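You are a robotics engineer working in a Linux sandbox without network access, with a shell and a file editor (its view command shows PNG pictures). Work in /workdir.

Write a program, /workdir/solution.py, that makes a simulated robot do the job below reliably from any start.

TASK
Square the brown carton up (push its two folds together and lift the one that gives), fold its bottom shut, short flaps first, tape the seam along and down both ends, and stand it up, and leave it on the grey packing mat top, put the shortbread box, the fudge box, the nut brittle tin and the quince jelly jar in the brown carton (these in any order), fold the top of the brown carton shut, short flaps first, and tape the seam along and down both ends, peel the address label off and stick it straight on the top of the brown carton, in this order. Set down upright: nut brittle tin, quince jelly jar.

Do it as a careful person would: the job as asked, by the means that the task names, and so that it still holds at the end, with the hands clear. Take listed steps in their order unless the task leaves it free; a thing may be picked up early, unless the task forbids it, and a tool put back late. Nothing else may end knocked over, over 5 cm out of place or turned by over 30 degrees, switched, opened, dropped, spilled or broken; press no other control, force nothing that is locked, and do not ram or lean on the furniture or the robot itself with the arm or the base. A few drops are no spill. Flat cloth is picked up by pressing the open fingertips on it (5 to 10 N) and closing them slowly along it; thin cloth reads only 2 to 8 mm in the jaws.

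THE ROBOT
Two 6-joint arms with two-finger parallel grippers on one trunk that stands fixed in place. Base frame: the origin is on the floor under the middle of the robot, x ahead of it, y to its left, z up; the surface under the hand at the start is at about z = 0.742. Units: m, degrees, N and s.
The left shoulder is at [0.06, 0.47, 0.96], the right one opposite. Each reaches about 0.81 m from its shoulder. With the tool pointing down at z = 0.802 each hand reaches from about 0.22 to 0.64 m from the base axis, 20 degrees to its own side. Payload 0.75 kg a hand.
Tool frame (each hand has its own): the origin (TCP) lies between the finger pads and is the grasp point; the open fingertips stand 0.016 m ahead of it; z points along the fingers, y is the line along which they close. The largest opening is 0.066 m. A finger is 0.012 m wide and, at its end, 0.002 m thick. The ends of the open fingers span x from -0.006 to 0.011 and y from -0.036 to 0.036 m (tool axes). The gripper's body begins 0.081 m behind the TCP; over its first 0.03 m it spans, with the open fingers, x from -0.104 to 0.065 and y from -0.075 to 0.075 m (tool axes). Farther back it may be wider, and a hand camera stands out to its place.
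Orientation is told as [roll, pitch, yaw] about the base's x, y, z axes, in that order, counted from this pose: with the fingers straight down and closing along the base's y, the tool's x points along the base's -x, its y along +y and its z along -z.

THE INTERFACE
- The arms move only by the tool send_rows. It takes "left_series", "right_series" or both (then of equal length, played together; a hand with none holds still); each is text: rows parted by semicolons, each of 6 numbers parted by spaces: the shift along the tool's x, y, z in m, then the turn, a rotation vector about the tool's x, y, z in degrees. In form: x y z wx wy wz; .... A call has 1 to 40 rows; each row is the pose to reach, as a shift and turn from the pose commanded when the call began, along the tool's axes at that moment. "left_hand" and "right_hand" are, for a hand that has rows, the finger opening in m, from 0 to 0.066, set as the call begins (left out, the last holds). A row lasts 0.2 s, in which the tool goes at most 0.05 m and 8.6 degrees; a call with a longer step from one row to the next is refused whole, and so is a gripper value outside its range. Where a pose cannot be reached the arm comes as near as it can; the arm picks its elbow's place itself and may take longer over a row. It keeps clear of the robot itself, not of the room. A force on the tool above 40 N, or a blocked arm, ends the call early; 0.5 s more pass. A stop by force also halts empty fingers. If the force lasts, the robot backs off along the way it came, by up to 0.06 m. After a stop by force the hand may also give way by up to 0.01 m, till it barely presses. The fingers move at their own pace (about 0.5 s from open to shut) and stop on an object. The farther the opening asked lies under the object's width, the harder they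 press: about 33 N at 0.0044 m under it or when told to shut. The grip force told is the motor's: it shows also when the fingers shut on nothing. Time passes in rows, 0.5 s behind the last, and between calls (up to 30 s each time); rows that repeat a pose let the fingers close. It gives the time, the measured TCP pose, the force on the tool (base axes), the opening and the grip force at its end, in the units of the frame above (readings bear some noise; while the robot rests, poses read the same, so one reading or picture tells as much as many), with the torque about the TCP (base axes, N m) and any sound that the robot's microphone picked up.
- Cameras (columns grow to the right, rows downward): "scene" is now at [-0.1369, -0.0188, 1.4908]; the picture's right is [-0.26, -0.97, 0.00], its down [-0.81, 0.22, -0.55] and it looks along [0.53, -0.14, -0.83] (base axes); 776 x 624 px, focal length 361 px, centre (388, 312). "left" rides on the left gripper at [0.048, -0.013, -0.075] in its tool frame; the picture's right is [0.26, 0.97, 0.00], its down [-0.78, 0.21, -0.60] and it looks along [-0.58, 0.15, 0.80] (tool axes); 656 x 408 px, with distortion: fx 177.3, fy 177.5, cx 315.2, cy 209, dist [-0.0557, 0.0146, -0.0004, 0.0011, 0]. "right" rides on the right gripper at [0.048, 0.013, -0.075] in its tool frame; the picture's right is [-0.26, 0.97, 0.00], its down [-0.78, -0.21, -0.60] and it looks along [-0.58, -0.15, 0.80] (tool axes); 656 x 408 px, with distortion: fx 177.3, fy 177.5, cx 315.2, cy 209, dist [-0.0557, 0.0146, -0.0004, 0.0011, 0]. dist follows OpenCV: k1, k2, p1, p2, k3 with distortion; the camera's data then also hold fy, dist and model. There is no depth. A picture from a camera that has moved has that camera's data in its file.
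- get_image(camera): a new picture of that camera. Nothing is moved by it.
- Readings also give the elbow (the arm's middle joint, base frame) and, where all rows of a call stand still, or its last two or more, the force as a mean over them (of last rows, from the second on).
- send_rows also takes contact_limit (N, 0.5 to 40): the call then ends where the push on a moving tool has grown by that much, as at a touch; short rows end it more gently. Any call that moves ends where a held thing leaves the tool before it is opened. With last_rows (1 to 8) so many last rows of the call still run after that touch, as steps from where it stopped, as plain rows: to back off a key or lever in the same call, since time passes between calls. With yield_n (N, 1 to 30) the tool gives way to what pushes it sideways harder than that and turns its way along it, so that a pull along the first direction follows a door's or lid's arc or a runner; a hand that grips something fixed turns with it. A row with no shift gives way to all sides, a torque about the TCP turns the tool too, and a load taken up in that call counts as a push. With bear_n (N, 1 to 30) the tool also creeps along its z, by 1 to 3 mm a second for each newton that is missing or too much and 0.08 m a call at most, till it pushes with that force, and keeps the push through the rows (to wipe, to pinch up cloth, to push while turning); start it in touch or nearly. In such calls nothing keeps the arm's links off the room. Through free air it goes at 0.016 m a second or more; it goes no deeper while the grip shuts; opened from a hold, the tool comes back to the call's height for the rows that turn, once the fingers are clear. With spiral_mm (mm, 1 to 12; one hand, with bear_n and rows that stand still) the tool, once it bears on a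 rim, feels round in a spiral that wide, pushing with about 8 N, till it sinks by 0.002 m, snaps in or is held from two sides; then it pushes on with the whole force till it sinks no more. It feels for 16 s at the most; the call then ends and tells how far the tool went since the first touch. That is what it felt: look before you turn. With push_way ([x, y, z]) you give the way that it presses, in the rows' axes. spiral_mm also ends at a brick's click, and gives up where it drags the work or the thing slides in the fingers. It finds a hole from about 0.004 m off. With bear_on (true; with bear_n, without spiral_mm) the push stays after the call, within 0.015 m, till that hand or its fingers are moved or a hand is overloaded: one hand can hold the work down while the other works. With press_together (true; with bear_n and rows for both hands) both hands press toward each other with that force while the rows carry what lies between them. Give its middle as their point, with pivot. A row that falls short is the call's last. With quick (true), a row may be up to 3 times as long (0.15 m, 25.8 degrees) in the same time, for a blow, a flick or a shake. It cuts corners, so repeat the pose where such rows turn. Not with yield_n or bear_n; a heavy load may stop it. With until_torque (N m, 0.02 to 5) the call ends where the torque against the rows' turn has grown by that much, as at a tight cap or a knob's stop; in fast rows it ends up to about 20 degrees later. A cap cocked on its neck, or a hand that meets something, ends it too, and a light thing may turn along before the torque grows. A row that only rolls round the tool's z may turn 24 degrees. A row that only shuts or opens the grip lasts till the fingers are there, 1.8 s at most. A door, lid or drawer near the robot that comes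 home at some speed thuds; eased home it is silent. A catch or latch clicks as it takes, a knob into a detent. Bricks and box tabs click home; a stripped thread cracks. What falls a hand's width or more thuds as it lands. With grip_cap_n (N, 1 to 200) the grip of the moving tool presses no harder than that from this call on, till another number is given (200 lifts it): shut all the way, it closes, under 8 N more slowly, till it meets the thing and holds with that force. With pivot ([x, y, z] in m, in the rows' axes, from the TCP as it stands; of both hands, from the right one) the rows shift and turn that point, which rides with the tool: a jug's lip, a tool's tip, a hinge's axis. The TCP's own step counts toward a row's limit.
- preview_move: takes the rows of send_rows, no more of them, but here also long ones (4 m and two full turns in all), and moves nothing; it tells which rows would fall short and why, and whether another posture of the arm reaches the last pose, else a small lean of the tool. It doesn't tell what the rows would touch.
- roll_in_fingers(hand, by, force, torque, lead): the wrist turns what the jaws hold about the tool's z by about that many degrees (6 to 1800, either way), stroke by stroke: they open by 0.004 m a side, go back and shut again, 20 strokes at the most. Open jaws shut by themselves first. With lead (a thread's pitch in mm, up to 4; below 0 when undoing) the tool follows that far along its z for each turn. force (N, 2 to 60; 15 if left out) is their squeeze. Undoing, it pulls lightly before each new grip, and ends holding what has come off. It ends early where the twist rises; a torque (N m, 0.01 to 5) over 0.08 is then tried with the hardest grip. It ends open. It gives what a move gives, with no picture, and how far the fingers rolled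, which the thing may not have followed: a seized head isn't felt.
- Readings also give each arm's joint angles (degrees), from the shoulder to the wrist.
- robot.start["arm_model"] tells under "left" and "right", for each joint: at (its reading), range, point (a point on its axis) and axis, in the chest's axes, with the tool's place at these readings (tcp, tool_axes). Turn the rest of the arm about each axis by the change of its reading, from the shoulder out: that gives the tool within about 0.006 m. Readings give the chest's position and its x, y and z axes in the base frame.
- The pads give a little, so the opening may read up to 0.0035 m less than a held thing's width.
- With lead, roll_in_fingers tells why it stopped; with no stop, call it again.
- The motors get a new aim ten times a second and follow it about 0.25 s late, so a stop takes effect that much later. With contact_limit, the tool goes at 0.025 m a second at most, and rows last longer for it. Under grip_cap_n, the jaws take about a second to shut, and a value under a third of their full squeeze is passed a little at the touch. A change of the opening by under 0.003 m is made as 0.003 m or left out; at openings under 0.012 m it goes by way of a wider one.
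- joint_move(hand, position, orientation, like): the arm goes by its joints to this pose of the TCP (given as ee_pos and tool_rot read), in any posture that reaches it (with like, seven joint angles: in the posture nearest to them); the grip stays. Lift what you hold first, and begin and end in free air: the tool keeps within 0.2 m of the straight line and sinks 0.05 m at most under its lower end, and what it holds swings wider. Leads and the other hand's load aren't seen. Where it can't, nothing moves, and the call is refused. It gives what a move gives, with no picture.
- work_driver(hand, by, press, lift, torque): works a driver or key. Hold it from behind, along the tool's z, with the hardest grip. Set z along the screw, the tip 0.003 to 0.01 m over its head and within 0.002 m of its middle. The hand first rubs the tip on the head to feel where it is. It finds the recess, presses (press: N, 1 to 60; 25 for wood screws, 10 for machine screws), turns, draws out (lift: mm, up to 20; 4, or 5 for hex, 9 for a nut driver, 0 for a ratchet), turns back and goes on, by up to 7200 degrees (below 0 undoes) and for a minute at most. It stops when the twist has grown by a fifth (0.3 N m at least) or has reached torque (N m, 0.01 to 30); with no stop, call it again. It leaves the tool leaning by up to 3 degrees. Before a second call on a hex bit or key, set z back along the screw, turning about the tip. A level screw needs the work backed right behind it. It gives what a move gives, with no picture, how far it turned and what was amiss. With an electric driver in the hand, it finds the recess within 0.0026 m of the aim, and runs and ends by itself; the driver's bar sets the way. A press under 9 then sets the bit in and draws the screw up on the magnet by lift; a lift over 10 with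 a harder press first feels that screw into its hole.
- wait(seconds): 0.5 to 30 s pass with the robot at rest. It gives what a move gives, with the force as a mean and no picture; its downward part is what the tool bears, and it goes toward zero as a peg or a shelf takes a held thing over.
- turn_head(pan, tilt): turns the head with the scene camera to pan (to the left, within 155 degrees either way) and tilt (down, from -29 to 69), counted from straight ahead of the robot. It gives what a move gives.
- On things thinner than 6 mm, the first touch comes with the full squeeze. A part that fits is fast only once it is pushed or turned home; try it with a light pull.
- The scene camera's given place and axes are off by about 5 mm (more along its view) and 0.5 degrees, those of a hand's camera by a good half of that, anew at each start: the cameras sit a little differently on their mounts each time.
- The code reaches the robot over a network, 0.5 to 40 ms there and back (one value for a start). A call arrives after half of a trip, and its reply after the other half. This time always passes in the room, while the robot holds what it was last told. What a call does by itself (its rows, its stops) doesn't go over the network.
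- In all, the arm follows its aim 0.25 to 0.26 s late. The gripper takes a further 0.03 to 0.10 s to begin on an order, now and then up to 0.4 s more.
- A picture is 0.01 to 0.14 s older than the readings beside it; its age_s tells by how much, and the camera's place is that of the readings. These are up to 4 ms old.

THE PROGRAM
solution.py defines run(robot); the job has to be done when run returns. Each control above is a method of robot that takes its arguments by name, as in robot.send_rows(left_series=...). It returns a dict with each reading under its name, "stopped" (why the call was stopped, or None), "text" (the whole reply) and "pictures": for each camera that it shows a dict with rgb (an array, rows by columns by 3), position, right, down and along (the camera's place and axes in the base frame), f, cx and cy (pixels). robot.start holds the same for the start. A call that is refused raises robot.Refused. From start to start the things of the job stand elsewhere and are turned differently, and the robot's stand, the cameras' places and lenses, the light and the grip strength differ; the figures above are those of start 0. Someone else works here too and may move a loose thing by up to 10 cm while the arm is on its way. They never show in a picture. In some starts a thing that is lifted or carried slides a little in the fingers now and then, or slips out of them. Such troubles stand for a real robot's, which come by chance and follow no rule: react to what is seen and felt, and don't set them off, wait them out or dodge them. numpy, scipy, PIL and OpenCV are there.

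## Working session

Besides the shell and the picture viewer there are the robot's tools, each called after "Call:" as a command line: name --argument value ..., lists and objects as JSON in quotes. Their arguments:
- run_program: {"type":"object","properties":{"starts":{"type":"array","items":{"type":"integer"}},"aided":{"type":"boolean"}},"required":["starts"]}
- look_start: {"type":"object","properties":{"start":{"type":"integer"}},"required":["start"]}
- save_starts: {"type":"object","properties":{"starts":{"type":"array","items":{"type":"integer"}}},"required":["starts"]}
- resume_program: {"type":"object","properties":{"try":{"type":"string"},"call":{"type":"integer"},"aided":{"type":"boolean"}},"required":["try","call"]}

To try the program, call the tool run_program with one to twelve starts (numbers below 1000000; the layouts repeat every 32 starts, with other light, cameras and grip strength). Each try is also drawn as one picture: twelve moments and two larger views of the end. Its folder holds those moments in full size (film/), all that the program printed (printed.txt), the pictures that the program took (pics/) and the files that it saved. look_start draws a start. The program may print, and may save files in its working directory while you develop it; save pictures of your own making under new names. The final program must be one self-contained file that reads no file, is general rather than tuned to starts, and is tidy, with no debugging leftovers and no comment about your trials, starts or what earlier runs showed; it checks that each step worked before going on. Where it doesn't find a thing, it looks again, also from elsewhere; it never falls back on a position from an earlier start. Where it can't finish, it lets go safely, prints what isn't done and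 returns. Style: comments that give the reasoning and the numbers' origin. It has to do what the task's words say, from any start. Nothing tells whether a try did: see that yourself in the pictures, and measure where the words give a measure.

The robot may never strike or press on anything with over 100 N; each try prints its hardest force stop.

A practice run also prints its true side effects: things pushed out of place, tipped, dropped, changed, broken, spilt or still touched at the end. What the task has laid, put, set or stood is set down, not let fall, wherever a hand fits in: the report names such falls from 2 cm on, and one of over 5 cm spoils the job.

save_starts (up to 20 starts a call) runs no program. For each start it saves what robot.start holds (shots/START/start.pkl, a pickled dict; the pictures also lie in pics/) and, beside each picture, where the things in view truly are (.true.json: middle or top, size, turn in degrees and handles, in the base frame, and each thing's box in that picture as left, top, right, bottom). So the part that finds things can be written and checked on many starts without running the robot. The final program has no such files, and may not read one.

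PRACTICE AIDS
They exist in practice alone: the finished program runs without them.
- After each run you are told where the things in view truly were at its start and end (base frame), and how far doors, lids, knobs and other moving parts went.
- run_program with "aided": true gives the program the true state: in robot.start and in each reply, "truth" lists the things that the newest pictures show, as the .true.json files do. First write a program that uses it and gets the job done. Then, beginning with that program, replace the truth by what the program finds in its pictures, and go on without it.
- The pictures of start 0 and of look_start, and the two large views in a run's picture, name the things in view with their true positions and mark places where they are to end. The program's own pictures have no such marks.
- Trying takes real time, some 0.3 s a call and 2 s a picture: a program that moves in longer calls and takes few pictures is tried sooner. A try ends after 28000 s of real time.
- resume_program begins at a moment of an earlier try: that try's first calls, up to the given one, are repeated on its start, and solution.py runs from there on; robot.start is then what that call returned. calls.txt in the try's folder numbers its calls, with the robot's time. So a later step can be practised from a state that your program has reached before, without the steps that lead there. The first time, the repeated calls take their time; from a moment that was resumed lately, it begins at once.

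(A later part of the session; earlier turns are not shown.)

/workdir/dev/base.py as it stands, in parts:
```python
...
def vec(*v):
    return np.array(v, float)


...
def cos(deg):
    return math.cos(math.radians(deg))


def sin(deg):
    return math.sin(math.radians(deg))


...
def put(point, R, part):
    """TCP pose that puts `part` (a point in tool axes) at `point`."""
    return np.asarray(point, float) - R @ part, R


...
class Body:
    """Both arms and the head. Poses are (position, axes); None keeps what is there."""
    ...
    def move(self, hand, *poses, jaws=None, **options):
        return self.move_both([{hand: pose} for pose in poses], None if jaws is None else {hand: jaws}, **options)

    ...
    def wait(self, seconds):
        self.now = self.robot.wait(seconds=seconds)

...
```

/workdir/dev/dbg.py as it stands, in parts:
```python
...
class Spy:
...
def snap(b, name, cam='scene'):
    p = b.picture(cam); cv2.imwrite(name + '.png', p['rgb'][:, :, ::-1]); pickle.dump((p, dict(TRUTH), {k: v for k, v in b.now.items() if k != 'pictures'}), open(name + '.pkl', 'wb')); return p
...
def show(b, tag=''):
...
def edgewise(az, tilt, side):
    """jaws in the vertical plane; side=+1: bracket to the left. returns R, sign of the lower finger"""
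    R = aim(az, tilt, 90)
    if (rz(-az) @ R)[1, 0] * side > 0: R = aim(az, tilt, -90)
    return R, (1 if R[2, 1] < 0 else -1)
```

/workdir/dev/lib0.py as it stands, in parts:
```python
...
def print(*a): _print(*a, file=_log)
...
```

Call:
run_program --starts '[3,35,67]' --aided true

```text
start 3: the program crashed; ended at 16 s after 14 calls; force stops 0; side effects: parcel front bottom is still touched; picture: runs/019_start3/film.png
truly, at the start (base frame, m): grey packing mat top top [0.46, -0.11, 0.741], turned -90.0 degrees; shortbread box middle [0.375, 0.25, 0.76], turned -2.0 degrees; brown carton inside top [0.415, -0.035, 0.82], turned -90.0 degrees; fudge box middle [0.316, 0.156, 0.758], turned 25.0 degrees; nut brittle tin middle [0.424, 0.127, 0.771], turned -161.0 degrees; quince jelly jar middle [0.48, 0.274, 0.769], turned -54.0 degrees; address label middle [0.58, 0.2, 0.815], turned -90.0 degrees; brown carton front bottom flap middle [0.371, -0.035, 0.743], turned to 0.0 degrees (shut 90.0, open 0.0); brown carton left bottom flap middle [0.375, 0.0, 0.75], turned to 0.0 degrees (shut 90.0, open 0.0); brown carton back bottom flap middle [0.371, -0.185, 0.752], turned to 0.0 degrees (shut 90.0, open 0.0); brown carton left wall middle [0.46, 0.0, 0.75], turned to 2.0 degrees (shut 90.0, open 0.0); brown carton back wall middle [0.46, -0.185, 0.752], turned to 178.0 degrees (shut 90.0, open 0.0); label feeder middle [0.606, 0.2, 0.777], turned -90.0 degrees; brown carton left top flap middle [0.545, 0.0, 0.75], turned to 0.0 degrees (shut 90.0, open 0.0); brown carton front top flap middle [0.549, -0.035, 0.743], turned to 0.0 degrees (shut 90.0, open 0.0); brown carton back top flap middle [0.549, -0.185, 0.752], turned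 to 0.0 degrees (shut 90.0, open 0.0)
truly, at the end (base frame, m): grey packing mat top top [0.46, -0.11, 0.741], turned -90.0 degrees; shortbread box middle [0.375, 0.25, 0.76], turned -2.0 degrees; brown carton inside top [0.424, -0.04, 0.82], turned -91.0 degrees; fudge box middle [0.316, 0.156, 0.758], turned 25.0 degrees; nut brittle tin middle [0.424, 0.127, 0.771], turned -161.0 degrees; quince jelly jar middle [0.48, 0.274, 0.769], turned -54.0 degrees; address label middle [0.58, 0.2, 0.815], turned -90.0 degrees; brown carton front bottom flap middle [0.38, -0.04, 0.743], turned to -0.1 degrees (shut 90.0, open 0.0); brown carton left bottom flap middle [0.384, -0.005, 0.75], turned to 0.4 degrees (shut 90.0, open 0.0); brown carton right wall middle [0.467, -0.226, 0.746], turned to 2.0 degrees (shut 90.0, open 0.0); red tape gun middle [0.479, -0.413, 0.769], turned 5.0 degrees; brown carton right bottom flap middle [0.382, -0.225, 0.746], turned to -0.0 degrees (shut 90.0, open 0.0); brown carton back bottom flap middle [0.378, -0.19, 0.752], turned to 0.0 degrees (shut 90.0, open 0.0); brown carton back wall middle [0.467, -0.19, 0.752], turned to 178.0 degrees (shut 90.0, open 0.0); brown carton left wall middle [0.469, -0.005, 0.75], turned to 2.0 degrees (shut 90.0, open 0.0); brown carton right top flap middle [0.552, -0.226, 0.746], turned to -0.0 degrees (shut 90.0, open 0.0)
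truly, parts that move: brown carton front bottom flap turns from 90 (shut) to 0 (open) degrees: 0 at the start, -0.1 to 0 on the way, -0.1 at the end; brown carton left bottom flap turns from 90 (shut) to 0 (open) degrees: 0 at the start, 0 to 0.4 on the way, 0.4 at the end; brown carton back bottom flap turns from 90 (shut) to 0 (open) degrees: 0 at the start, 0 to 0 on the way, 0 at the end; brown carton left wall turns from 90 (shut) to 0 (open) degrees: 2 at the start, 2 to 2 on the way, 2 at the end; brown carton back wall turns from 90 (shut) to 0 (open) degrees: 178 at the start, 178 to 178 on the way, 178 at the end; brown carton left top flap turns from 90 (shut) to 0 (open) degrees: 0 at the start, 0 to 0 on the way, 0 at the end; brown carton front top flap turns from 90 (shut) to 0 (open) degrees: 0 at the start, 0 to 0 on the way, 0 at the end; brown carton back top flap turns from 90 (shut) to 0 (open) degrees: 0 at the start, 0 to 0 on the way, 0 at the end
Traceback (most recent call last):
  File "solution.py", line 398, in run
    square(b, m[0], m[1] + 0.185, {3: 100, 35: 120, 67: 130}[s])
    ~~~~~~^^^^^^^^^^^^^^^^^^^^^^^^^^^^^^^^^^^^^^^^^^^^^^^^^^^^^^
  File "solution.py", line 374, in square
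    c = TRUTH['brown carton']['centre']; yB = c[1] - 0.11; xr = c[0] - 0.035
        ~~~~~^^^^^^^^^^^^^^^^
KeyError: 'brown carton'

start 35: the program ran to its end; ended at 56 s after 38 calls; force stops 0; side effects: parcel front bottom is still touched; picture: runs/019_start35/film.png
truly, at the start (base frame, m): brown carton middle [0.46, -0.035, 0.743], turned -90.0 degrees; grey packing mat top top [0.46, -0.11, 0.741], turned -90.0 degrees; shortbread box middle [0.375, 0.25, 0.76], turned -2.0 degrees; brown carton inside top [0.415, -0.035, 0.82], turned -90.0 degrees; fudge box middle [0.316, 0.156, 0.758], turned 25.0 degrees; nut brittle tin middle [0.424, 0.127, 0.771], turned -161.0 degrees; quince jelly jar middle [0.48, 0.274, 0.769], turned -54.0 degrees; address label middle [0.58, 0.2, 0.815], turned -90.0 degrees; brown carton front bottom flap middle [0.371, -0.035, 0.743], turned to 0.0 degrees (shut 90.0, open 0.0); brown carton left bottom flap middle [0.375, 0.0, 0.75], turned to 0.0 degrees (shut 90.0, open 0.0); brown carton back bottom flap middle [0.371, -0.185, 0.752], turned to 0.0 degrees (shut 90.0, open 0.0); brown carton left wall middle [0.46, 0.0, 0.75], turned to 2.0 degrees (shut 90.0, open 0.0); brown carton back wall middle [0.46, -0.185, 0.752], turned to 178.0 degrees (shut 90.0, open 0.0); brown carton left top flap middle [0.545, 0.0, 0.75], turned to 0.0 degrees (shut 90.0, open 0.0); brown carton front top flap middle [0.549, -0.035, 0.743], turned to 0.0 degrees (shut 90.0, open 0.0); brown carton back top flap middle [0.549, -0.185, 0.752], turned to 0.0 degrees (shut 90.0, open 0.0)
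truly, at the end (base frame, m): brown carton middle [0.475, -0.026, 0.743], turned -86.0 degrees; grey packing mat top top [0.46, -0.11, 0.741], turned -90.0 degrees; shortbread box middle [0.375, 0.25, 0.76], turned -2.0 degrees; brown carton inside top [0.431, -0.029, 0.82], turned -86.0 degrees; fudge box middle [0.316, 0.156, 0.758], turned 25.0 degrees; nut brittle tin middle [0.424, 0.128, 0.771], turned -161.0 degrees; quince jelly jar middle [0.48, 0.274, 0.769], turned -54.0 degrees; address label middle [0.58, 0.2, 0.815], turned -90.0 degrees; brown carton front bottom flap middle [0.386, -0.033, 0.743], turned to -0.1 degrees (shut 90.0, open 0.0); brown carton left bottom flap middle [0.386, 0.026, 0.8], turned to 0.4 degrees (shut 90.0, open 0.0); brown carton right wall middle [0.487, -0.189, 0.797], turned to 45.5 degrees (shut 90.0, open 0.0); brown carton back bottom flap middle [0.394, -0.137, 0.854], turned to 0.0 degrees (shut 90.0, open 0.0); brown carton right bottom flap middle [0.403, -0.196, 0.797], turned to -0.0 degrees (shut 90.0, open 0.0); brown carton back wall middle [0.483, -0.131, 0.854], turned to 134.5 degrees (shut 90.0, open 0.0); brown carton right top flap middle [0.572, -0.183, 0.797], turned to -0.0 degrees (shut 90.0, open 0.0); brown carton left wall middle [0.471, 0.033, 0.8], turned to 45.5 degrees (shut 90.0, open 0.0)
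truly, parts that move: brown carton front bottom flap turns from 90 (shut) to 0 (open) degrees: 0 at the start, -0.5 to 1.1 on the way, -0.1 at the end; brown carton left bottom flap turns from 90 (shut) to 0 (open) degrees: 0 at the start, 0 to 0.4 on the way, 0.4 at the end; brown carton back bottom flap turns from 90 (shut) to 0 (open) degrees: 0 at the start, 0 to 0 on the way, 0 at the end; brown carton left wall turns from 90 (shut) to 0 (open) degrees: 2 at the start, 2 to 108.1 on the way, 45.5 at the end; brown carton back wall turns from 90 (shut) to 0 (open) degrees: 178 at the start, 71.8 to 178 on the way, 134.5 at the end; brown carton left top flap turns from 90 (shut) to 0 (open) degrees: 0 at the start, 0 to 0 on the way, 0 at the end; brown carton front top flap turns from 90 (shut) to 0 (open) degrees: 0 at the start, 0 to 0.2 on the way, 0.2 at the end; brown carton back top flap turns from 90 (shut) to 0 (open) degrees: 0 at the start, 0 to 0 on the way, 0 at the end

start 67: the program ran to its end; ended at 28 s after 28 calls; force stops 1, the hardest at 40 N; side effects: parcel left bottom is still touched; picture: runs/019_start67/film.png
truly, at the start (base frame, m): brown carton middle [0.46, -0.035, 0.743], turned -90.0 degrees; grey packing mat top top [0.46, -0.11, 0.741], turned -90.0 degrees; shortbread box middle [0.375, 0.25, 0.76], turned -2.0 degrees; brown carton inside top [0.415, -0.035, 0.82], turned -90.0 degrees; fudge box middle [0.316, 0.156, 0.758], turned 25.0 degrees; nut brittle tin middle [0.424, 0.127, 0.771], turned -161.0 degrees; quince jelly jar middle [0.48, 0.274, 0.769], turned -54.0 degrees; address label middle [0.58, 0.2, 0.815], turned -90.0 degrees; brown carton back bottom flap middle [0.371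, -0.185, 0.752], turned to 0.0 degrees (shut 90.0, open 0.0); brown carton front bottom flap middle [0.371, -0.035, 0.743], turned to 0.0 degrees (shut 90.0, open 0.0); brown carton left bottom flap middle [0.375, 0.0, 0.75], turned to 0.0 degrees (shut 90.0, open 0.0); brown carton back wall middle [0.46, -0.185, 0.752], turned to 178.0 degrees (shut 90.0, open 0.0); brown carton left wall middle [0.46, 0.0, 0.75], turned to 2.0 degrees (shut 90.0, open 0.0); brown carton back top flap middle [0.549, -0.185, 0.752], turned to 0.0 degrees (shut 90.0, open 0.0); brown carton front top flap middle [0.549, -0.035, 0.743], turned to 0.0 degrees (shut 90.0, open 0.0); brown carton left top flap middle [0.545, 0.0, 0.75], turned to 0.0 degrees (shut 90.0, open 0.0)
truly, at the end (base frame, m): brown carton middle [0.465, -0.038, 0.743], turned -89.0 degrees; grey packing mat top top [0.46, -0.11, 0.741], turned -90.0 degrees; shortbread box middle [0.375, 0.25, 0.76], turned -2.0 degrees; brown carton inside top [0.42, -0.039, 0.82], turned -89.0 degrees; fudge box middle [0.316, 0.156, 0.758], turned 25.0 degrees; nut brittle tin middle [0.424, 0.127, 0.771], turned -161.0 degrees; quince jelly jar middle [0.48, 0.274, 0.769], turned -54.0 degrees; address label middle [0.58, 0.2, 0.815], turned -90.0 degrees; brown carton front bottom flap middle [0.376, -0.04, 0.743], turned to -0.0 degrees (shut 90.0, open 0.0); brown carton left bottom flap middle [0.379, -0.005, 0.749], turned to 0.4 degrees (shut 90.0, open 0.0); brown carton right wall middle [0.468, -0.224, 0.746], turned to 2.0 degrees (shut 90.0, open 0.0); brown carton back wall middle [0.468, -0.188, 0.752], turned to 178.0 degrees (shut 90.0, open 0.0); brown carton left wall middle [0.464, -0.003, 0.75],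 turned to 2.0 degrees (shut 90.0, open 0.0); brown carton back bottom flap middle [0.379, -0.19, 0.752], turned to 0.0 degrees (shut 90.0, open 0.0); brown carton right top flap middle [0.553, -0.222, 0.746], turned to -0.0 degrees (shut 90.0, open 0.0); red tape gun middle [0.479, -0.413, 0.769], turned 5.0 degrees
truly, parts that move: brown carton back bottom flap turns from 90 (shut) to 0 (open) degrees: 0 at the start, 0 to 0 on the way, 0 at the end; brown carton front bottom flap turns from 90 (shut) to 0 (open) degrees: 0 at the start, 0 to 0 on the way, -0 at the end; brown carton left bottom flap turns from 90 (shut) to 0 (open) degrees: 0 at the start, 0 to 0.4 on the way, 0.4 at the end; brown carton back wall turns from 90 (shut) to 0 (open) degrees: 178 at the start, 178 to 178 on the way, 178 at the end; brown carton left wall turns from 90 (shut) to 0 (open) degrees: 2 at the start, 2 to 2 on the way, 2 at the end; brown carton back top flap turns from 90 (shut) to 0 (open) degrees: 0 at the start, 0 to 0 on the way, 0 at the end; brown carton front top flap turns from 90 (shut) to 0 (open) degrees: 0 at the start, 0 to 0 on the way, 0 at the end; brown carton left top flap turns from 90 (shut) to 0 (open) degrees: 0 at the start, 0 to 0 on the way, 0 at the end
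```

```bash
cd /workdir && cat runs/019_start35/log.txt | cut -c1-200; cat runs/019_start67/log.txt | cut -c1-200
```

```text
z 0.737 0.7392
#8 hover wL2 ton[0.46, -0.035, 0.743] y-90 t0 | l e[0 1 0] F[ 3 -8 -5] r e[ 1 -1  1] F[ 4  1 -5]
#14 pin wL2 ton[0.467, -0.039, 0.743] y-91 t0 | l e[-1 -7 15] F[-4  8 15] r e[ 0 -2  2] F[ 2  1 -3]
[ 0.3436 -0.0524  0.7402]
#15 under wL2 ton[0.467, -0.039, 0.743] y-91 t0 | l e[-1 -7 15] F[-5  7 14] r e[3 0 0] F[-3 -2  3]
[ 0.4352 -0.2914  0.7437]
#16 th10 wL3 ton[0.469, -0.036, 0.743] y-90 t0 | l e[ 2 -7 15] F[-2  5 12] r e[ 6 -4  0] F[-3 -3  2]
#17 th20 wL14 ton[0.47, -0.034, 0.743] y-89 t0 | l e[ 3 -7 15] F[-2  6 13] r e[ 4 -6  0] F[ 5 -2 -6]
#18 th30 wL26 ton[0.472, -0.031, 0.743] y-88 t0 | l e[ 5 -6 15] F[ 0  4 12] r e[ 3 -4  0] F[-2 -2 -6]
#19 lean wL26 ton[0.472, -0.031, 0.743] y-88 t0 | l e[ 1 -5 14] F[-2  1 13] r e[ 4 -3  1] F[-1 -1 -6]
#20 th45 wL38 ton[0.474, -0.029, 0.743] y-87 t0 | l e[ 3 -5 14] F[ 1  0 12] r e[ 1 -3 -1] F[-6 -2  1]
#21 th60 wL50 ton[0.475, -0.026, 0.743] y-86 t0 | l e[ 5 -4 14] F[ 1  0 13] r e[ 3 -3 -1] F[-5 -3  2]
#23 back40 bF1 wL33 ton[0.475, -0.026, 0.744] y-86 t1 | l e[ 5 -4 14] F[ 0  0 13] r e[ 2 -2  0] F[ 5  0 -6]
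#24 back30 wL25 ton[0.475, -0.026, 0.743] y-86 t0 | l e[ 5 -4 14] F[ 0  0 14] r e[ 2 -2  0] F[ 3  0 -5]
#25 th90 wL76 ton[0.475, -0.026, 0.743] y-86 t0 | l e[ 5 -4 14] F[ 0  0 14] r e[ 6 -6  0] F[-4 -4  3]
#26 th100 wL86 ton[0.475, -0.026, 0.743] y-86 t0 | l e[ 5 -4 14] F[ 0  0 14] r e[ 6 -6  1] F[-4 -5  3]
#27 th110 wL97 ton[0.475, -0.026, 0.743] y-86 t0 | l e[ 5 -4 14] F[-1  0 15] r e[ 5 -4  1] F[-4 -4  3]
#28 th120 wL108 ton[0.475, -0.026, 0.743] y-86 t0 | l e[ 5 -4 14] F[ 0  0 14] r e[ 5 -3  1] F[-4 -5  4]
#30 back110 wR98 ton[0.475, -0.026, 0.743] y-86 t0 | l e[ 5 -4 14] F[-1  1 14] r e[ 3 -3 -3] F[ 6  3 -4]
#31 back100 wR88 ton[0.475, -0.026, 0.744] y-86 t0 | l e[ 5 -4 14] F[ 0  1 13] r e[ 1 -2 -1] F[ 6  3 -5]
#32 back90 wR78 ton[0.475, -0.026, 0.743] y-86 t0 | l e[ 5 -4 14] F[ 0  1 14] r e[ 1 -1 -1] F[ 6  3 -5]
#33 back80 wR70 ton[0.475, -0.026, 0.743] y-86 t0 | l e[ 5 -4 14] F[ 0  1 13] r e[0 1 0] F[ 6  2 -5]
#34 back70 wR61 ton[0.475, -0.026, 0.743] y-86 t0 | l e[ 5 -4 14] F[ 0  1 14] r e[2 0 0] F[2 1 2]
#35 back60 wR52 ton[0.475, -0.026, 0.743] y-86 t0 | l e[ 5 -4 14] F[ 0  0 12] r e[2 0 1] F[1 0 2]
#36 off wL46 wR46 ton[0.475, -0.026, 0.743] y-86 t0 | l e[ 5 -4 14] F[ 0  2 13] r e[1 1 1] F[ 5  1 -4]
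#37 wait wL46 wR46 ton[0.475, -0.026, 0.743] y-86 t0 | l e[ 5 -4 14] F[ 0  1 13] r e[0 1 2] F[ 3  1 -3]
STOP 7 stopped in row 4 (right hand): the force on the tool passed its limit at 40 N (the readings are from after the
z 0.7376 0.74
#8 hover wL2 ton[0.46, -0.035, 0.743] y-90 t0 | l e[ 2 -5 14] F[ 2 -8 -4] r e[4 1 4] F[ 4  1 -5]
#24 pin wL2 ton[0.463, -0.039, 0.743] y-90 t0 | l e[  3 -10  23] F[-4  9 10] r e[3 0 4] F[ 2  0 -2]
[ 0.3777 -0.0557  0.7485]
#25 under wL2 ton[0.464, -0.04, 0.743] y-90 t0 | l e[  4 -10  23] F[-4  8 10] r e[6 0 4] F[-4 -3  3]
[ 0.4346 -0.2906  0.7482]
#26 th10 wL2 ton[0.465, -0.038, 0.743] y-89 t0 | l e[  5 -10  23] F[-3  8  9] r e[7 0 6] F[-3  0  3]
#27 th20 wL2 ton[0.465, -0.038, 0.743] y-89 t0 | l e[  5 -10  23] F[-4  7 10] r e[4 2 6] F[ 3  2 -4]
```

View /workdir/runs/019_start35/film.png

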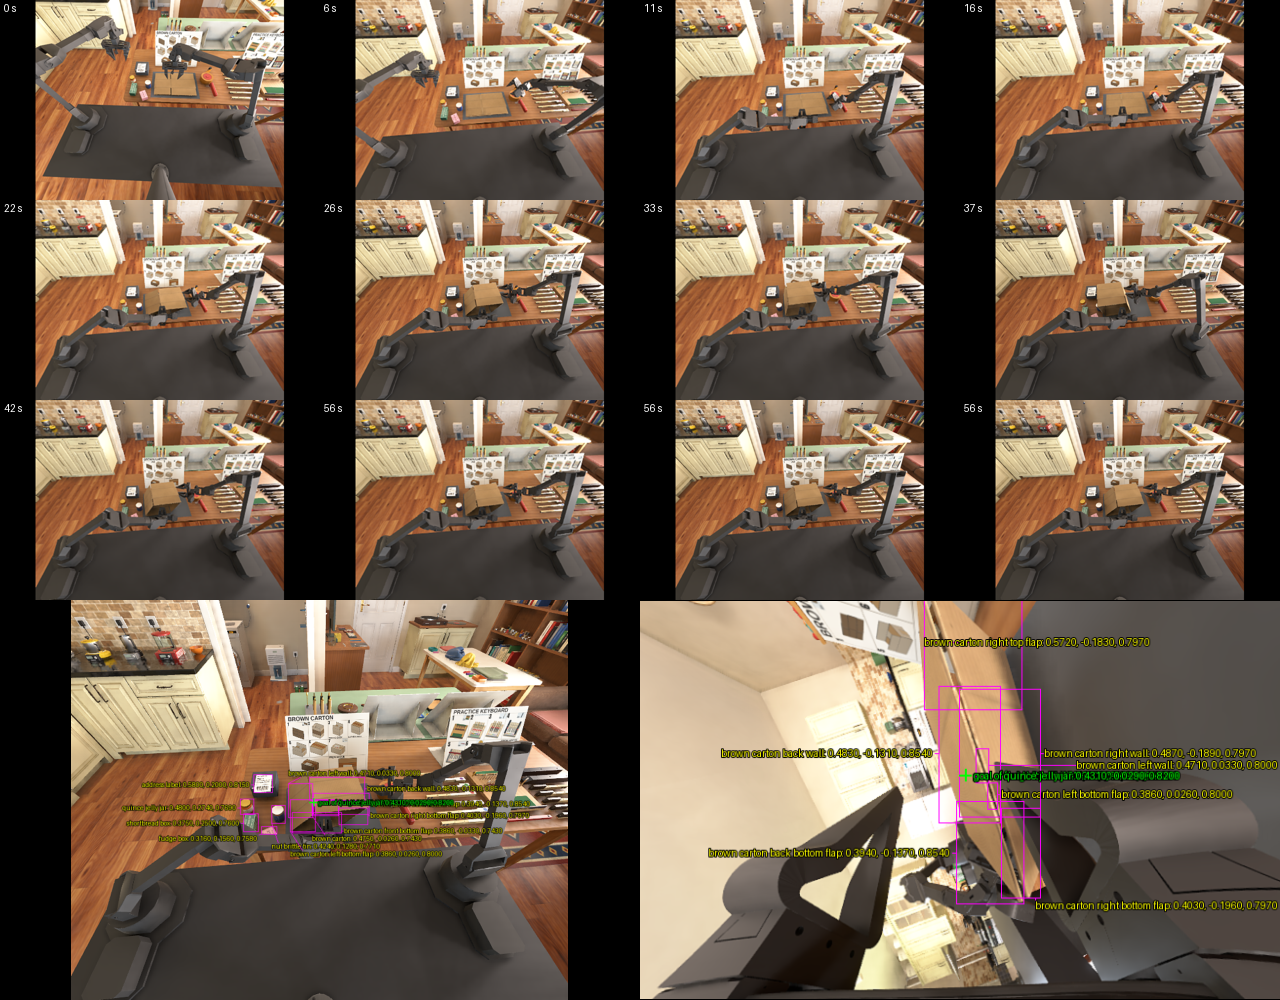

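```bash
cd /workdir
sed -n 26,30p runs/019_start35/calls.txt | cut -c1-150
cat > dev/e10.py <<'E'
def run(robot):
    robot = Spy(robot); b = Body(robot)
    OR = vec(0.002, 0.032, 0.016) * vec(1, edgewise(50, 45, 1)[1], 1)
    yB = -0.136; xr = 0.475; zr = 0.742
    def arc(th):
        tl = 75 - max(0, th - 100) * 0.6
        return put([xr, yB - 0.125 * cos(th) - 0.004 * sin(th), zr + 0.125 * sin(th) - 0.004 * cos(th)], edgewise(70, tl, 1)[0], OR)
    def sweep(a, c): b.move('right', *[arc(t) for t in np.linspace(a, c, 6)], step=0.015)
    show(b, 'start'); b.wait(30); show(b, 'held30')
    sweep(110, 55); show(b, 'free')
    for top in (130, 150, 165):
        sweep(55, top); show(b, 'top%d' % top); 
        if top == 150: snap(b, 's150')
        sweep(top, 55); show(b, 'free')
    snap(b, 'end')
E
./mk e10
```

```text
26 34.4 s send_rows
27 35.5 s send_rows
28 36.6 s send_rows
29 36.6 s get_image
30 37.8 s send_rows
```

Call:
resume_program --try "runs/019_start35" --call 28 --aided true

```text
start 35: the program ran to its end; ended at 92 s after 10 calls; force stops 2, the hardest at 41 N; side effects: parcel right is still touched; picture: runs/020_start35/film.png
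truly, at the start (base frame, m): brown carton middle [0.46, -0.035, 0.743], turned -90.0 degrees; grey packing mat top top [0.46, -0.11, 0.741], turned -90.0 degrees; shortbread box middle [0.375, 0.25, 0.76], turned -2.0 degrees; brown carton inside top [0.415, -0.035, 0.82], turned -90.0 degrees; fudge box middle [0.316, 0.156, 0.758], turned 25.0 degrees; nut brittle tin middle [0.424, 0.127, 0.771], turned -161.0 degrees; quince jelly jar middle [0.48, 0.274, 0.769], turned -54.0 degrees; address label middle [0.58, 0.2, 0.815], turned -90.0 degrees; brown carton front bottom flap middle [0.371, -0.035, 0.743], turned to 0.0 degrees (shut 90.0, open 0.0); brown carton left bottom flap middle [0.375, 0.0, 0.75], turned to 0.0 degrees (shut 90.0, open 0.0); brown carton back bottom flap middle [0.371, -0.185, 0.752], turned to 0.0 degrees (shut 90.0, open 0.0); brown carton left wall middle [0.46, 0.0, 0.75], turned to 2.0 degrees (shut 90.0, open 0.0); brown carton back wall middle [0.46, -0.185, 0.752], turned to 178.0 degrees (shut 90.0, open 0.0); brown carton left top flap middle [0.545, 0.0, 0.75], turned to 0.0 degrees (shut 90.0, open 0.0); brown carton front top flap middle [0.549, -0.035, 0.743], turned to 0.0 degrees (shut 90.0, open 0.0); brown carton back top flap middle [0.549, -0.185, 0.752], turned to 0.0 degrees (shut 90.0, open 0.0)
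truly, at the end (base frame, m): brown carton middle [0.5, -0.018, 0.744], turned -74.0 degrees; grey packing mat top top [0.46, -0.11, 0.741], turned -90.0 degrees; shortbread box middle [0.375, 0.25, 0.76], turned -2.0 degrees; brown carton inside top [0.457, -0.03, 0.821], turned -74.0 degrees; fudge box middle [0.316, 0.156, 0.758], turned 25.0 degrees; nut brittle tin middle [0.421, 0.174, 0.771], turned -167.0 degrees; quince jelly jar middle [0.48, 0.274, 0.769], turned -54.0 degrees; address label middle [0.58, 0.201, 0.815], turned -91.0 degrees; brown carton front bottom flap middle [0.415, -0.042, 0.744], turned to 0.1 degrees (shut 90.0, open 0.0); brown carton right wall middle [0.516, -0.074, 0.8], turned to 135.0 degrees (shut 90.0, open 0.0); brown carton right top flap middle [0.598, -0.051, 0.8], turned to -0.0 degrees (shut 90.0, open 0.0); brown carton right bottom flap middle [0.434, -0.097, 0.8], turned to -0.0 degrees (shut 90.0, open 0.0); brown carton back wall middle [0.472, 0.084, 0.854], turned to 45.0 degrees (shut 90.0, open 0.0); brown carton back top flap middle [0.554, 0.107, 0.87], turned to -24.4 degrees (shut 90.0, open 0.0); brown carton front top flap middle [0.586, 0.006, 0.745], turned to 0.8 degrees (shut 90.0, open 0.0); brown carton back bottom flap middle [0.386, 0.06, 0.854], turned to 0.0 degrees (shut 90.0, open 0.0)
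truly, parts that move: brown carton front bottom flap turns from 90 (shut) to 0 (open) degrees: 0 at the start, -1.5 to 1.1 on the way, 0.1 at the end; brown carton left bottom flap turns from 90 (shut) to 0 (open) degrees: 0 at the start, 0 to 0.4 on the way, 0.4 at the end; brown carton back bottom flap turns from 90 (shut) to 0 (open) degrees: 0 at the start, 0 to 0 on the way, 0 at the end; brown carton left wall turns from 90 (shut) to 0 (open) degrees: 2 at the start, 2 to 135 on the way, 82 at the end; brown carton back wall turns from 90 (shut) to 0 (open) degrees: 178 at the start, 45 to 178 on the way, 45 at the end; brown carton left top flap turns from 90 (shut) to 0 (open) degrees: 0 at the start, 0 to 28.4 on the way, 28.4 at the end; brown carton front top flap turns from 90 (shut) to 0 (open) degrees: 0 at the start, 0 to 0.8 on the way, 0.8 at the end; brown carton back top flap turns from 90 (shut) to 0 (open) degrees: 0 at the start, -24.4 to 0 on the way, -24.4 at the end
```

```bash
cd /workdir && cat $(ls -d runs/* | tail -1)/log.txt | cut -c1-200
```

```text
#0 start wL108 ton[0.475, -0.026, 0.743] y-86 t0 | l e[0 0 0] F[-1  0 13] r e[0 0 0] F[-5 -5  4]
#1 held30 wL110 ton[0.475, -0.026, 0.743] y-86 t0 | l e[0 0 0] F[ 0  1 14] r e[ 0  3 -1] F[-1 -2  3]
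#2 free wL60 ton[0.475, -0.025, 0.743] y-86 t0 | l e[0 0 0] F[ 0  1 14] r e[2 8 7] F[1 0 3]
#3 top130 tB-1 tL5 wL125 ton[0.475, -0.025, 0.743] y-86 t0 | l e[0 0 0] F[ 0  1 12] r e[5 3 7] F[-8 -8  4]
#4 free tB-1 wL68 ton[0.475, -0.025, 0.743] y-86 t0 | l e[0 0 0] F[ 0  1 13] r e[3 6 6] F[1 1 2]
#5 top150 bF-2 tB-21 tF1 tL28 wL135 ton[0.48, -0.021, 0.744] y-85 t1 | l e[6 3 0] F[ 3 -2 12] r e[18 -8 24] F[-21 -25  22]
#7 free wL82 wR82 ton[0.481, -0.021, 0.743] y-85 t0 | l e[6 3 0] F[ 2  0 13] r e[2 7 6] F[1 0 2]
STOP 8 stopped in row 20 (right hand): the force on the tool passed its limit at 41 N (the readings are from after th
#8 top165 tB-19 tF1 wR135 ton[0.488, -0.019, 0.745] y-78 t1 | l e[0 0 0] F[ 1 -6 -1] r e[0 0 0] F[6 3 3]
STOP 9 stopped in row 7 (right hand): the force on the tool passed its limit at 40 N (the readings are from after the
#9 free tB-24 tF1 wR135 ton[0.5, -0.018, 0.744] y-74 t0 | l e[0 0 0] F[ 1 -3  0] r e[0 0 0] F[-6 -5  3]
```

```bash
cd /workdir
cat > tmp/lay.py <<'E'
import json,glob,numpy as np,cv2
def load(n):
    T={}
    for f in glob.glob(f'/workdir/shots/{n}/pics/*.true.json'):
        for t in json.load(open(f))['things']: T[t['name']]=t
    return T
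if __name__=='__main__':
    S=260; W,H=300,170
    img=np.full((H*8,W*4,3),255,np.uint8)
    for n in range(32):
        T=load(n); ox,oy=(n%4)*W,(n//4)*H
        P=lambda p:(int(ox+(0.5-p[1])*S),int(oy+(0.8-p[0])*S))
        def rect(c,sz,yaw,col,th=-1):
            a=np.radians(yaw); u=np.array([np.cos(a),np.sin(a)]); v=np.array([-u[1],u[0]]); c=np.array(c[:2])
            pts=np.array([P(c+u*sz[0]/2*i+v*sz[1]/2*j) for i,j in((1,1),(1,-1),(-1,-1),(-1,1))])
            cv2.fillPoly(img,[pts],col) if th<0 else cv2.polylines(img,[pts],True,col,th)
        m=T['grey packing mat top']; rect(m['top'],m['size'],m['yaw'],(190,190,190))
        i=T.get('brown carton inside')
        if i:
            a=np.radians(i['yaw']); u=np.array([np.cos(a),np.sin(a)]); v=np.array([-u[1],u[0]])
            rect(np.array(i['top'][:2])+v*0.045+u*0.075,(0.37,0.252),i['yaw'],(60,120,180),1)
        for k,col in(('shortbread box',(0,140,0)),('fudge box',(200,100,255)),('label feeder',(40,40,40))):
            if k in T: rect(T[k]['centre'],T[k]['size'],T[k]['yaw'],col)
        if 'address label' in T: k='address label'; rect(T[k]['centre'],T[k]['size'],T[k]['yaw'],(0,220,220),1)
        for k,col in(('nut brittle tin',(200,0,0)),('quince jelly jar',(0,140,255)),('red tape gun',(0,0,255))):
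            if k in T: cv2.circle(img,P(T[k]['centre']),int(0.025*S),col,-1)
        for r in(0.6,0.7):
            pts=np.array([P((0.06+r*np.cos(a),0.47+r*np.sin(a))) for a in np.radians(np.arange(-78,0,3))]); cv2.polylines(img,[pts],False,(255,150,150),1)
        cv2.line(img,P((0.18,0.5)),P((0.18,-0.6)),(0,0,0),1); cv2.line(img,P((0.18,0)),P((0.2,0)),(0,0,0),1)
        cv2.putText(img,str(n),(ox+3,oy+20),0,0.6,(0,0,0),2)
    cv2.imwrite('tmp/lay.png',img)
E
python3 tmp/lay.py
```

```text
(no output)
```

View /workdir/tmp/lay.png

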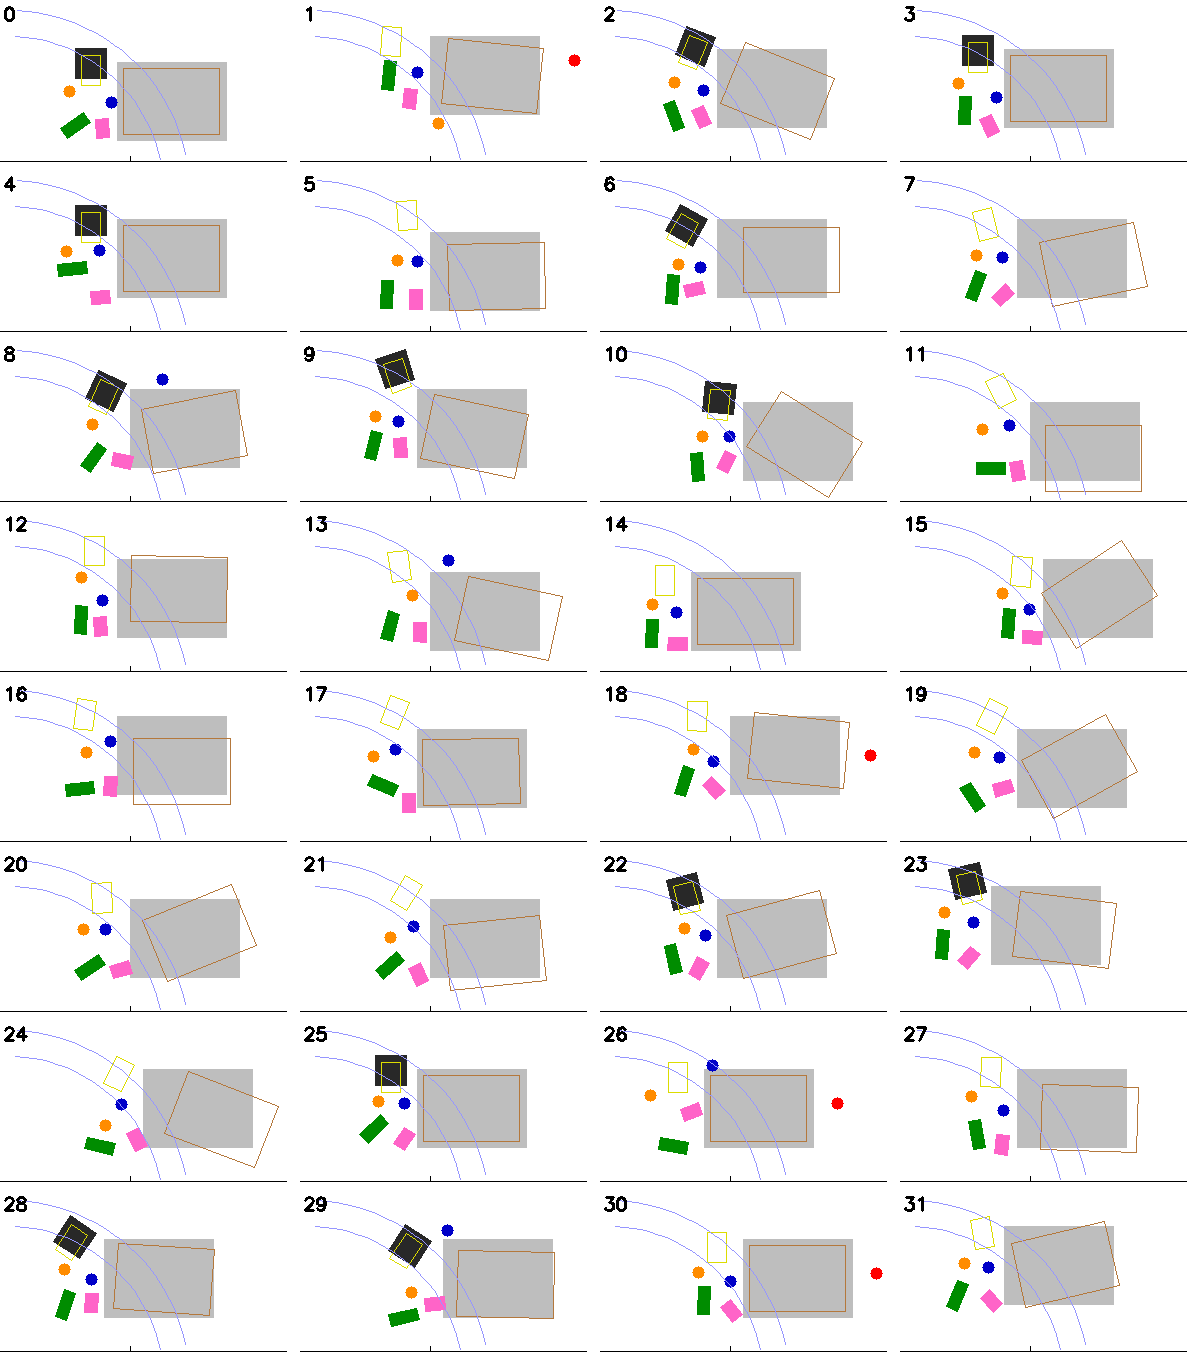

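```bash
cd /workdir && for r in 005_start14 006_start14 007_start14 008_start14; do echo == $r; grep -E '^(push|th|touch|down|lift|rel|in|at|pre)[^_]* ' runs/$r/log.txt runs/$r/printed.txt -h 2>/dev/null | cut -c1-150 | head -24; done; tail -32 dev/e3.py; cat shots/26/pics/*scene.true.json | python3 -c "
import json,sys
for t in json.load(sys.stdin)['things']:
    if 'tin' in t['name'] or 'mat' in t['name'] or t['name']=='brown carton': print(t)"
```

```text
== 005_start14
== 006_start14
pre t=5 LW=2 BWk=178 LT=0 LB=0 BBk=0 BTk=0 FT=0 side[0.365, 0.015, 0.82] y-90 tNone rton[0.41, 0.015, 0.743] y-90 t0  gun[0.429, -0.363, 0.769] y5 t0 
down t=6 LW=2 BWk=178 LT=0 LB=0 BBk=0 BTk=0 FT=0 side[0.365, 0.015, 0.82] y-90 tNone rton[0.41, 0.015, 0.743] y-90 t0  gun[0.429, -0.359, 0.772] y4 t9
down t=7 LW=2 BWk=178 LT=0 LB=0 BTk=0 BBk=0 FT=0 side[0.365, 0.015, 0.82] y-90 tNone rton[0.41, 0.015, 0.743] y-90 t0  gun[0.431, -0.358, 0.773] y3 t9
touch t=8 LW=2 LT=0 BWk=178 LB=0 FT=0 BTk=0 BBk=0 side[0.366, 0.018, 0.82] y-90 tNone rton[0.41, 0.018, 0.744] y-90 t0  gun[0.433, -0.354, 0.777] y2 t
th0 t=9 LW=2 LT=0 BWk=178 LB=0 FT=0 BTk=0 BBk=0 side[0.367, 0.019, 0.82] y-89 tNone rton[0.412, 0.019, 0.743] y-89 t0  gun[0.435, -0.352, 0.772] y0 t9
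th4 t=10 LW=2 LT=0 BWk=178 LB=0 FT=0 BTk=0 BBk=0 side[0.367, 0.019, 0.82] y-89 tNone rton[0.412, 0.019, 0.743] y-89 t0  gun[0.434, -0.352, 0.772] y0 t
th8 t=11 LW=2 LT=0 BWk=178 LB=0 BTk=0 FT=0 BBk=0 side[0.367, 0.018, 0.82] y-90 tNone rton[0.411, 0.019, 0.743] y-90 t0  gun[0.434, -0.357, 0.769] y0 t
th15 t=12 LW=2 BWk=178 LT=0 LB=0 BBk=0 BTk=0 FT=0 side[0.367, 0.018, 0.82] y-90 tNone rton[0.411, 0.018, 0.743] y-90 t0  gun[0.434, -0.357, 0.769] y0 
th25 t=13 LW=2 BWk=178 LT=0 LB=0 BBk=0 FT=0 BTk=0 side[0.367, 0.017, 0.82] y-90 tNone rton[0.411, 0.017, 0.743] y-90 t0  gun[0.434, -0.357, 0.769] y0 
th40 t=15 LW=2 BWk=178 LT=0 LB=0 BBk=0 FT=0 BTk=0 FB=0 side[0.367, 0.017, 0.82] y-90 tNone rton[0.412, 0.017, 0.743] y-90 t0 | l e[10  7  8] F[-4  7 1
th55 t=16 LW=2 LT=0 BWk=178 LB=0 FT=0 BBk=0 BTk=0 FB=0 side[0.367, 0.017, 0.82] y-90 tNone rton[0.412, 0.017, 0.743] y-90 t0 | l e[10  6  8] F[-4  6 1
th70 t=18 LW=2 LT=0 LB=0 BWk=178 FT=0 FB=0 BBk=0 BTk=0 side[0.367, 0.017, 0.82] y-90 tNone rton[0.412, 0.017, 0.743] y-90 t0 | l e[10  6  8] F[-4  6 1
th85 t=19 LW=2 LT=0 LB=0 FT=0 BWk=178 FB=0 BBk=0 BTk=0 side[0.367, 0.017, 0.82] y-90 tNone rton[0.412, 0.017, 0.743] y-90 t0 | l e[10  6  8] F[-3  6 1
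th95 t=21 LW=2 LT=0 LB=0 FT=0 FB=0 BWk=178 BBk=0 side[0.367, 0.017, 0.82] y-90 tNone rton[0.412, 0.017, 0.743] y-90 t0 | l e[10  6  8] F[-4  6 12] r e
rel t=23 LW=2 LT=0 LB=0 BWk=178 FT=0 FB=0 BBk=0 BTk=0 side[0.367, 0.016, 0.82] y-90 tNone rton[0.412, 0.016, 0.743] y-90 t0 | l e[10  6  8] F[-2  5 12
rel t=24 LW=2 LT=0 LB=0 FT=0 FB=0 BWk=178 side[0.367, 0.016, 0.82] y-90 tNone rton[0.412, 0.016, 0.743] y-90 t0  gun[0.434, -0.357, 0.769] y0 t0 | l e
== 007_start14
pre t=5 Bw178 Lw2 rton[0.41, 0.015, 0.743] y-90 t0  gun[0.429, -0.363, 0.769] y5 t0 | l e[4 5 7] F[0 0 2] r e[-4  2  4] F[-4 -2  1]
down t=6 Bw178 Lw2 rton[0.41, 0.015, 0.743] y-90 t0  gun[0.429, -0.363, 0.769] y5 t0 | l e[5 3 8] F[-4  5 10] r e[-1  3  8] F[-8 -6 14]
touch t=8 Bw178 Lw2 rton[0.41, 0.017, 0.743] y-90 t0  gun[0.429, -0.363, 0.769] y5 t0 | l e[ 9 17  7] F[-16  19  21] r e[  1 -12   6] F[-16 -15  22]
th0 t=9 Bw178 Lw2 rton[0.411, 0.019, 0.743] y-89 t0  gun[0.429, -0.363, 0.769] y5 t0 | l e[ 8 17  8] F[-16  20  23] r e[  6 -22   2] F[ -6 -14   6]
th4 t=10 Bw178 Lw2 rton[0.411, 0.019, 0.743] y-90 t0  gun[0.429, -0.363, 0.769] y5 t0 | l e[ 8 17  8] F[-17  20  23] r e[  4 -22  -8] F[  0 -10  -3]
th8 t=10 Bw178 Lw2 rton[0.41, 0.019, 0.745] y-90 t1  gun[0.429, -0.363, 0.769] y5 t0 | l e[ 8 17  8] F[-16  20  22] r e[  2 -23 -11] F[  0 -11  -5]
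th15 t=12 Bw178 Lw2 rton[0.411, 0.019, 0.75] y-89 t3  gun[0.429, -0.363, 0.769] y5 t0 | l e[ 8 17  8] F[-16  21  23] r e[  4 -25 -12] F[  0 -10  -4]
th25 t=13 Bw178 Lw2 rton[0.413, 0.021, 0.757] y-88 t7  gun[0.429, -0.363, 0.769] y5 t0 | l e[ 8 18  7] F[-15  21  24] r e[ 12 -28  -9] F[  6 -12  -2]
th40 t=14 Bw178 Lw2 rton[0.415, 0.024, 0.766] y-87 t12  gun[0.429, -0.363, 0.769] y5 t0 | l e[ 8 19  7] F[-16  21  24] r e[ 19 -39  -9] F[  5 -19   2]
th55 t=16 Bw178 Lw2 rton[0.42, 0.024, 0.773] y-85 t16  gun[0.429, -0.363, 0.769] y5 t0 | l e[ 8 17  8] F[-3  3  6] r e[0 0 0] F[1 0 1]
th70 t=19 Bw178 Lw2 rton[0.434, 0.048, 0.78] y-85 t20 | l e[22 40  7] F[-2  1  0] r e[0 0 0] F[ 1 -1  0]
th85 t=23 Bw178 Lw2 rton[0.442, 0.07, 0.782] y-86 t22 | l e[31 60  6] F[-3  2  1] r e[0 0 0] F[ 1 -1  0]
th95 t=25 Bw178 Lw2 rton[0.444, 0.077, 0.783] y-85 t22 | l e[31 66  6] F[-4  4  4] r e[0 0 0] F[ 4  1 -2]
rel t=28 Bw178 Lw2 rton[0.438, 0.081, 0.783] y-88 t22 | l e[31 69  6] F[-7  7  5] r e[ 34 -40  -1] F[  6 -16   5]
rel t=30 Lw2 rton[0.427, 0.062, 0.743] y-94 t0  gun[0.429, -0.363, 0.769] y5 t0 | l e[31 67  6] F[-2  2  2] r e[-1  0 -3] F[ 6  2 -2]
== 008_start14
pre t=6 Bw178 Lw2.0 rton[0.41, 0.015, 0.743] y-90 t0 | l e[-1  0 -1] F[-2  0  2] r e[-1  1  6] F[-2 -2  2]
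down t=9 Bw178 Lw2.0 rton[0.41, 0.015, 0.743] y-90 t0 | l e[ -7 -13   7] F[-6 -2 17] r e[ 0 16 21] F[-10   1  25]
push t=10 Bw178 Lw2.0 rton[0.41, 0.015, 0.743] y-90 t0 | l e[-5 -3  6] F[-12   9  19] r e[ 6  3 20] F[-13  -6  28]
push t=12 Bw178 Lw2.0 rton[0.414, 0.015, 0.743] y-90 t0 | l e[0 0 0] F[-4  4  7] r e[0 0 0] F[-2 -2  5]
push t=13 Bw178 Lw2.0 rton[0.418, 0.015, 0.743] y-90 t0 | l e[ 4 11  1] F[-7 11  6] r e[  3 -14   1] F[-3 -9  5]
push t=14 Bw178 Lw2.0 rton[0.425, 0.015, 0.743] y-90 t0 | l e[10 22  1] F[-9 18 11] r e[ 11 -28   1] F[ -7 -18  11]
down t=16 Bw178 Lw2.0 Rw2.0 rton[0.417, 0.017, 0.743] y-90 t0 | l e[ 5 -3  3] F[ 6 -4  1] r e[14  9 17] F[ 4  3 23]
push t=18 Bw178 Lw2.0 Rw2.0 rton[0.417, 0.017, 0.743] y-90 t0 | l e[6 7 3] F[-4  6  7] r e[15 -4 16] F[-2 -4 22]
push t=19 Bw178 Lw2.0 Rw2.0 rton[0.417, 0.015, 0.743] y-90 t0 | l e[ 6 14  3] F[-10  16  12] r e[ 18 -16  16] F[-10 -14  29]
push t=20 Bw178 Lw2.0 Rw2.0 rton[0.422, 0.015, 0.743] y-90 t0 | l e[0 0 0] F[0 2 6] r e[0 0 0] F[2 0 4]
push t=21 Bw178 Lw2.0 Rw2.0 rton[0.425, 0.015, 0.743] y-90 t0 | l e[ 4 11  0] F[-8 12  7] r e[  2 -14   0] F[-4 -9  7]
down t=24 Bw178 Lw2.0 Rw2.0 rton[0.422, 0.016, 0.743] y-90 t0 | l e[ 4 -5  3] F[ 6 -5  1] r e[-7  3 -5] F[ 0  1 -3]
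push t=25 Bw178 Lw2.0 Rw2.0 rton[0.422, 0.018, 0.743] y-90 t0 | l e[4 6 3] F[-4  6  5] r e[-6 -3 -3] F[-1 -1  1]
push t=26 Bw178 Lw2.0 Rw2.0 rton[0.428, 0.017, 0.743] y-89 t0 | l e[ 9 14  4] F[-8 13 10] r e[  1 -15  -1] F[ -6 -11   6]
push t=27 Bw178 Lw2.0 Rw2.0 rton[0.433, 0.017, 0.743] y-88 t0 | l e[13 24  4] F[-11  24  17] r e[  7 -29   0] F[ -8 -22  11]
push t=28 Bw178 Lw2.0 Rw2.0 rton[0.44, 0.017, 0.743] y-88 t0 | l e[0 0 0] F[-3  3  6] r e[0 0 0] F[1 0 5]
def run(robot):
    b = Bot(robot)
    robot.turn_head(pan=-5, tilt=50)
    X, yL = 0.41, 0.125; yR = yL - 0.37; yp = yL - 0.22
    RL = tilted(-90, 29, 180); RR = tilted(90, 29, 180); O = (0.008, 0, 0.016)
    b.last = robot.joint_move(hand='left', position=[0.38, 0.12, 0.9], orientation=list(to_rpy(RL))); b.cmd['left'] = b.pose('left')
    b.last = robot.joint_move(hand='right', position=[0.38, -0.24, 0.9], orientation=list(to_rpy(RR))); b.cmd['right'] = b.pose('right')
    print(b.last['left_joint angles'], b.last['right_joint angles'])
    XL = X - 0.0
    b.send({'right': b.path('right', [tip([X, yR - 0.008, 0.78], RR, O)]), 'left': b.path('left', [tip([XL, yL + 0.008, 0.78], RL, O)])}, {'left': 0.06, 'right': 0.05})
    b.show('pre')
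    for zr in (0.750, 0.747, 0.753):
        g = {'right': tip([X, yR - 0.008, zr], RR, O), 'left': tip([XL, yL + 0.008, 0.746], RL, O)}
        b.send({h: b.path(h, [g[h]], step=0.01) for h in g}); settle(b, g); b.show('down')
        print([(b.pose(h)[0] + b.pose(h)[1] @ A(*O)) for h in g])
        for k in range(4):
            b.send({h: b.path(h, [(b.cmd[h][0] + A(0, d * 0.014, 0), None)], step=0.005) for h, d in (('left', -0.8), ('right', 1))}); b.show('push')
            print([(b.pose(h)[0] + b.pose(h)[1] @ A(*O)) for h in g])
        if zr == 0.75: b.snap('a1'); b.snap('a2', 'left'); b.snap('a3', 'right')
        if b.truth().get('brown carton left wall', {'now': 2})['now'] > 3: break
{'name': 'grey packing mat top', 'top': [0.46, -0.11, 0.741], 'size': [0.42, 0.3], 'yaw': -90.0}
{'name': 'nut brittle tin', 'centre': [0.624, 0.066, 0.772], 'size': [0.051, 0.051, 0.062], 'yaw': 6.0, 'tilt': 2, 'foot_top_z': [0.74, 0.804], 'box': [397, 222, 416, 251]}
```

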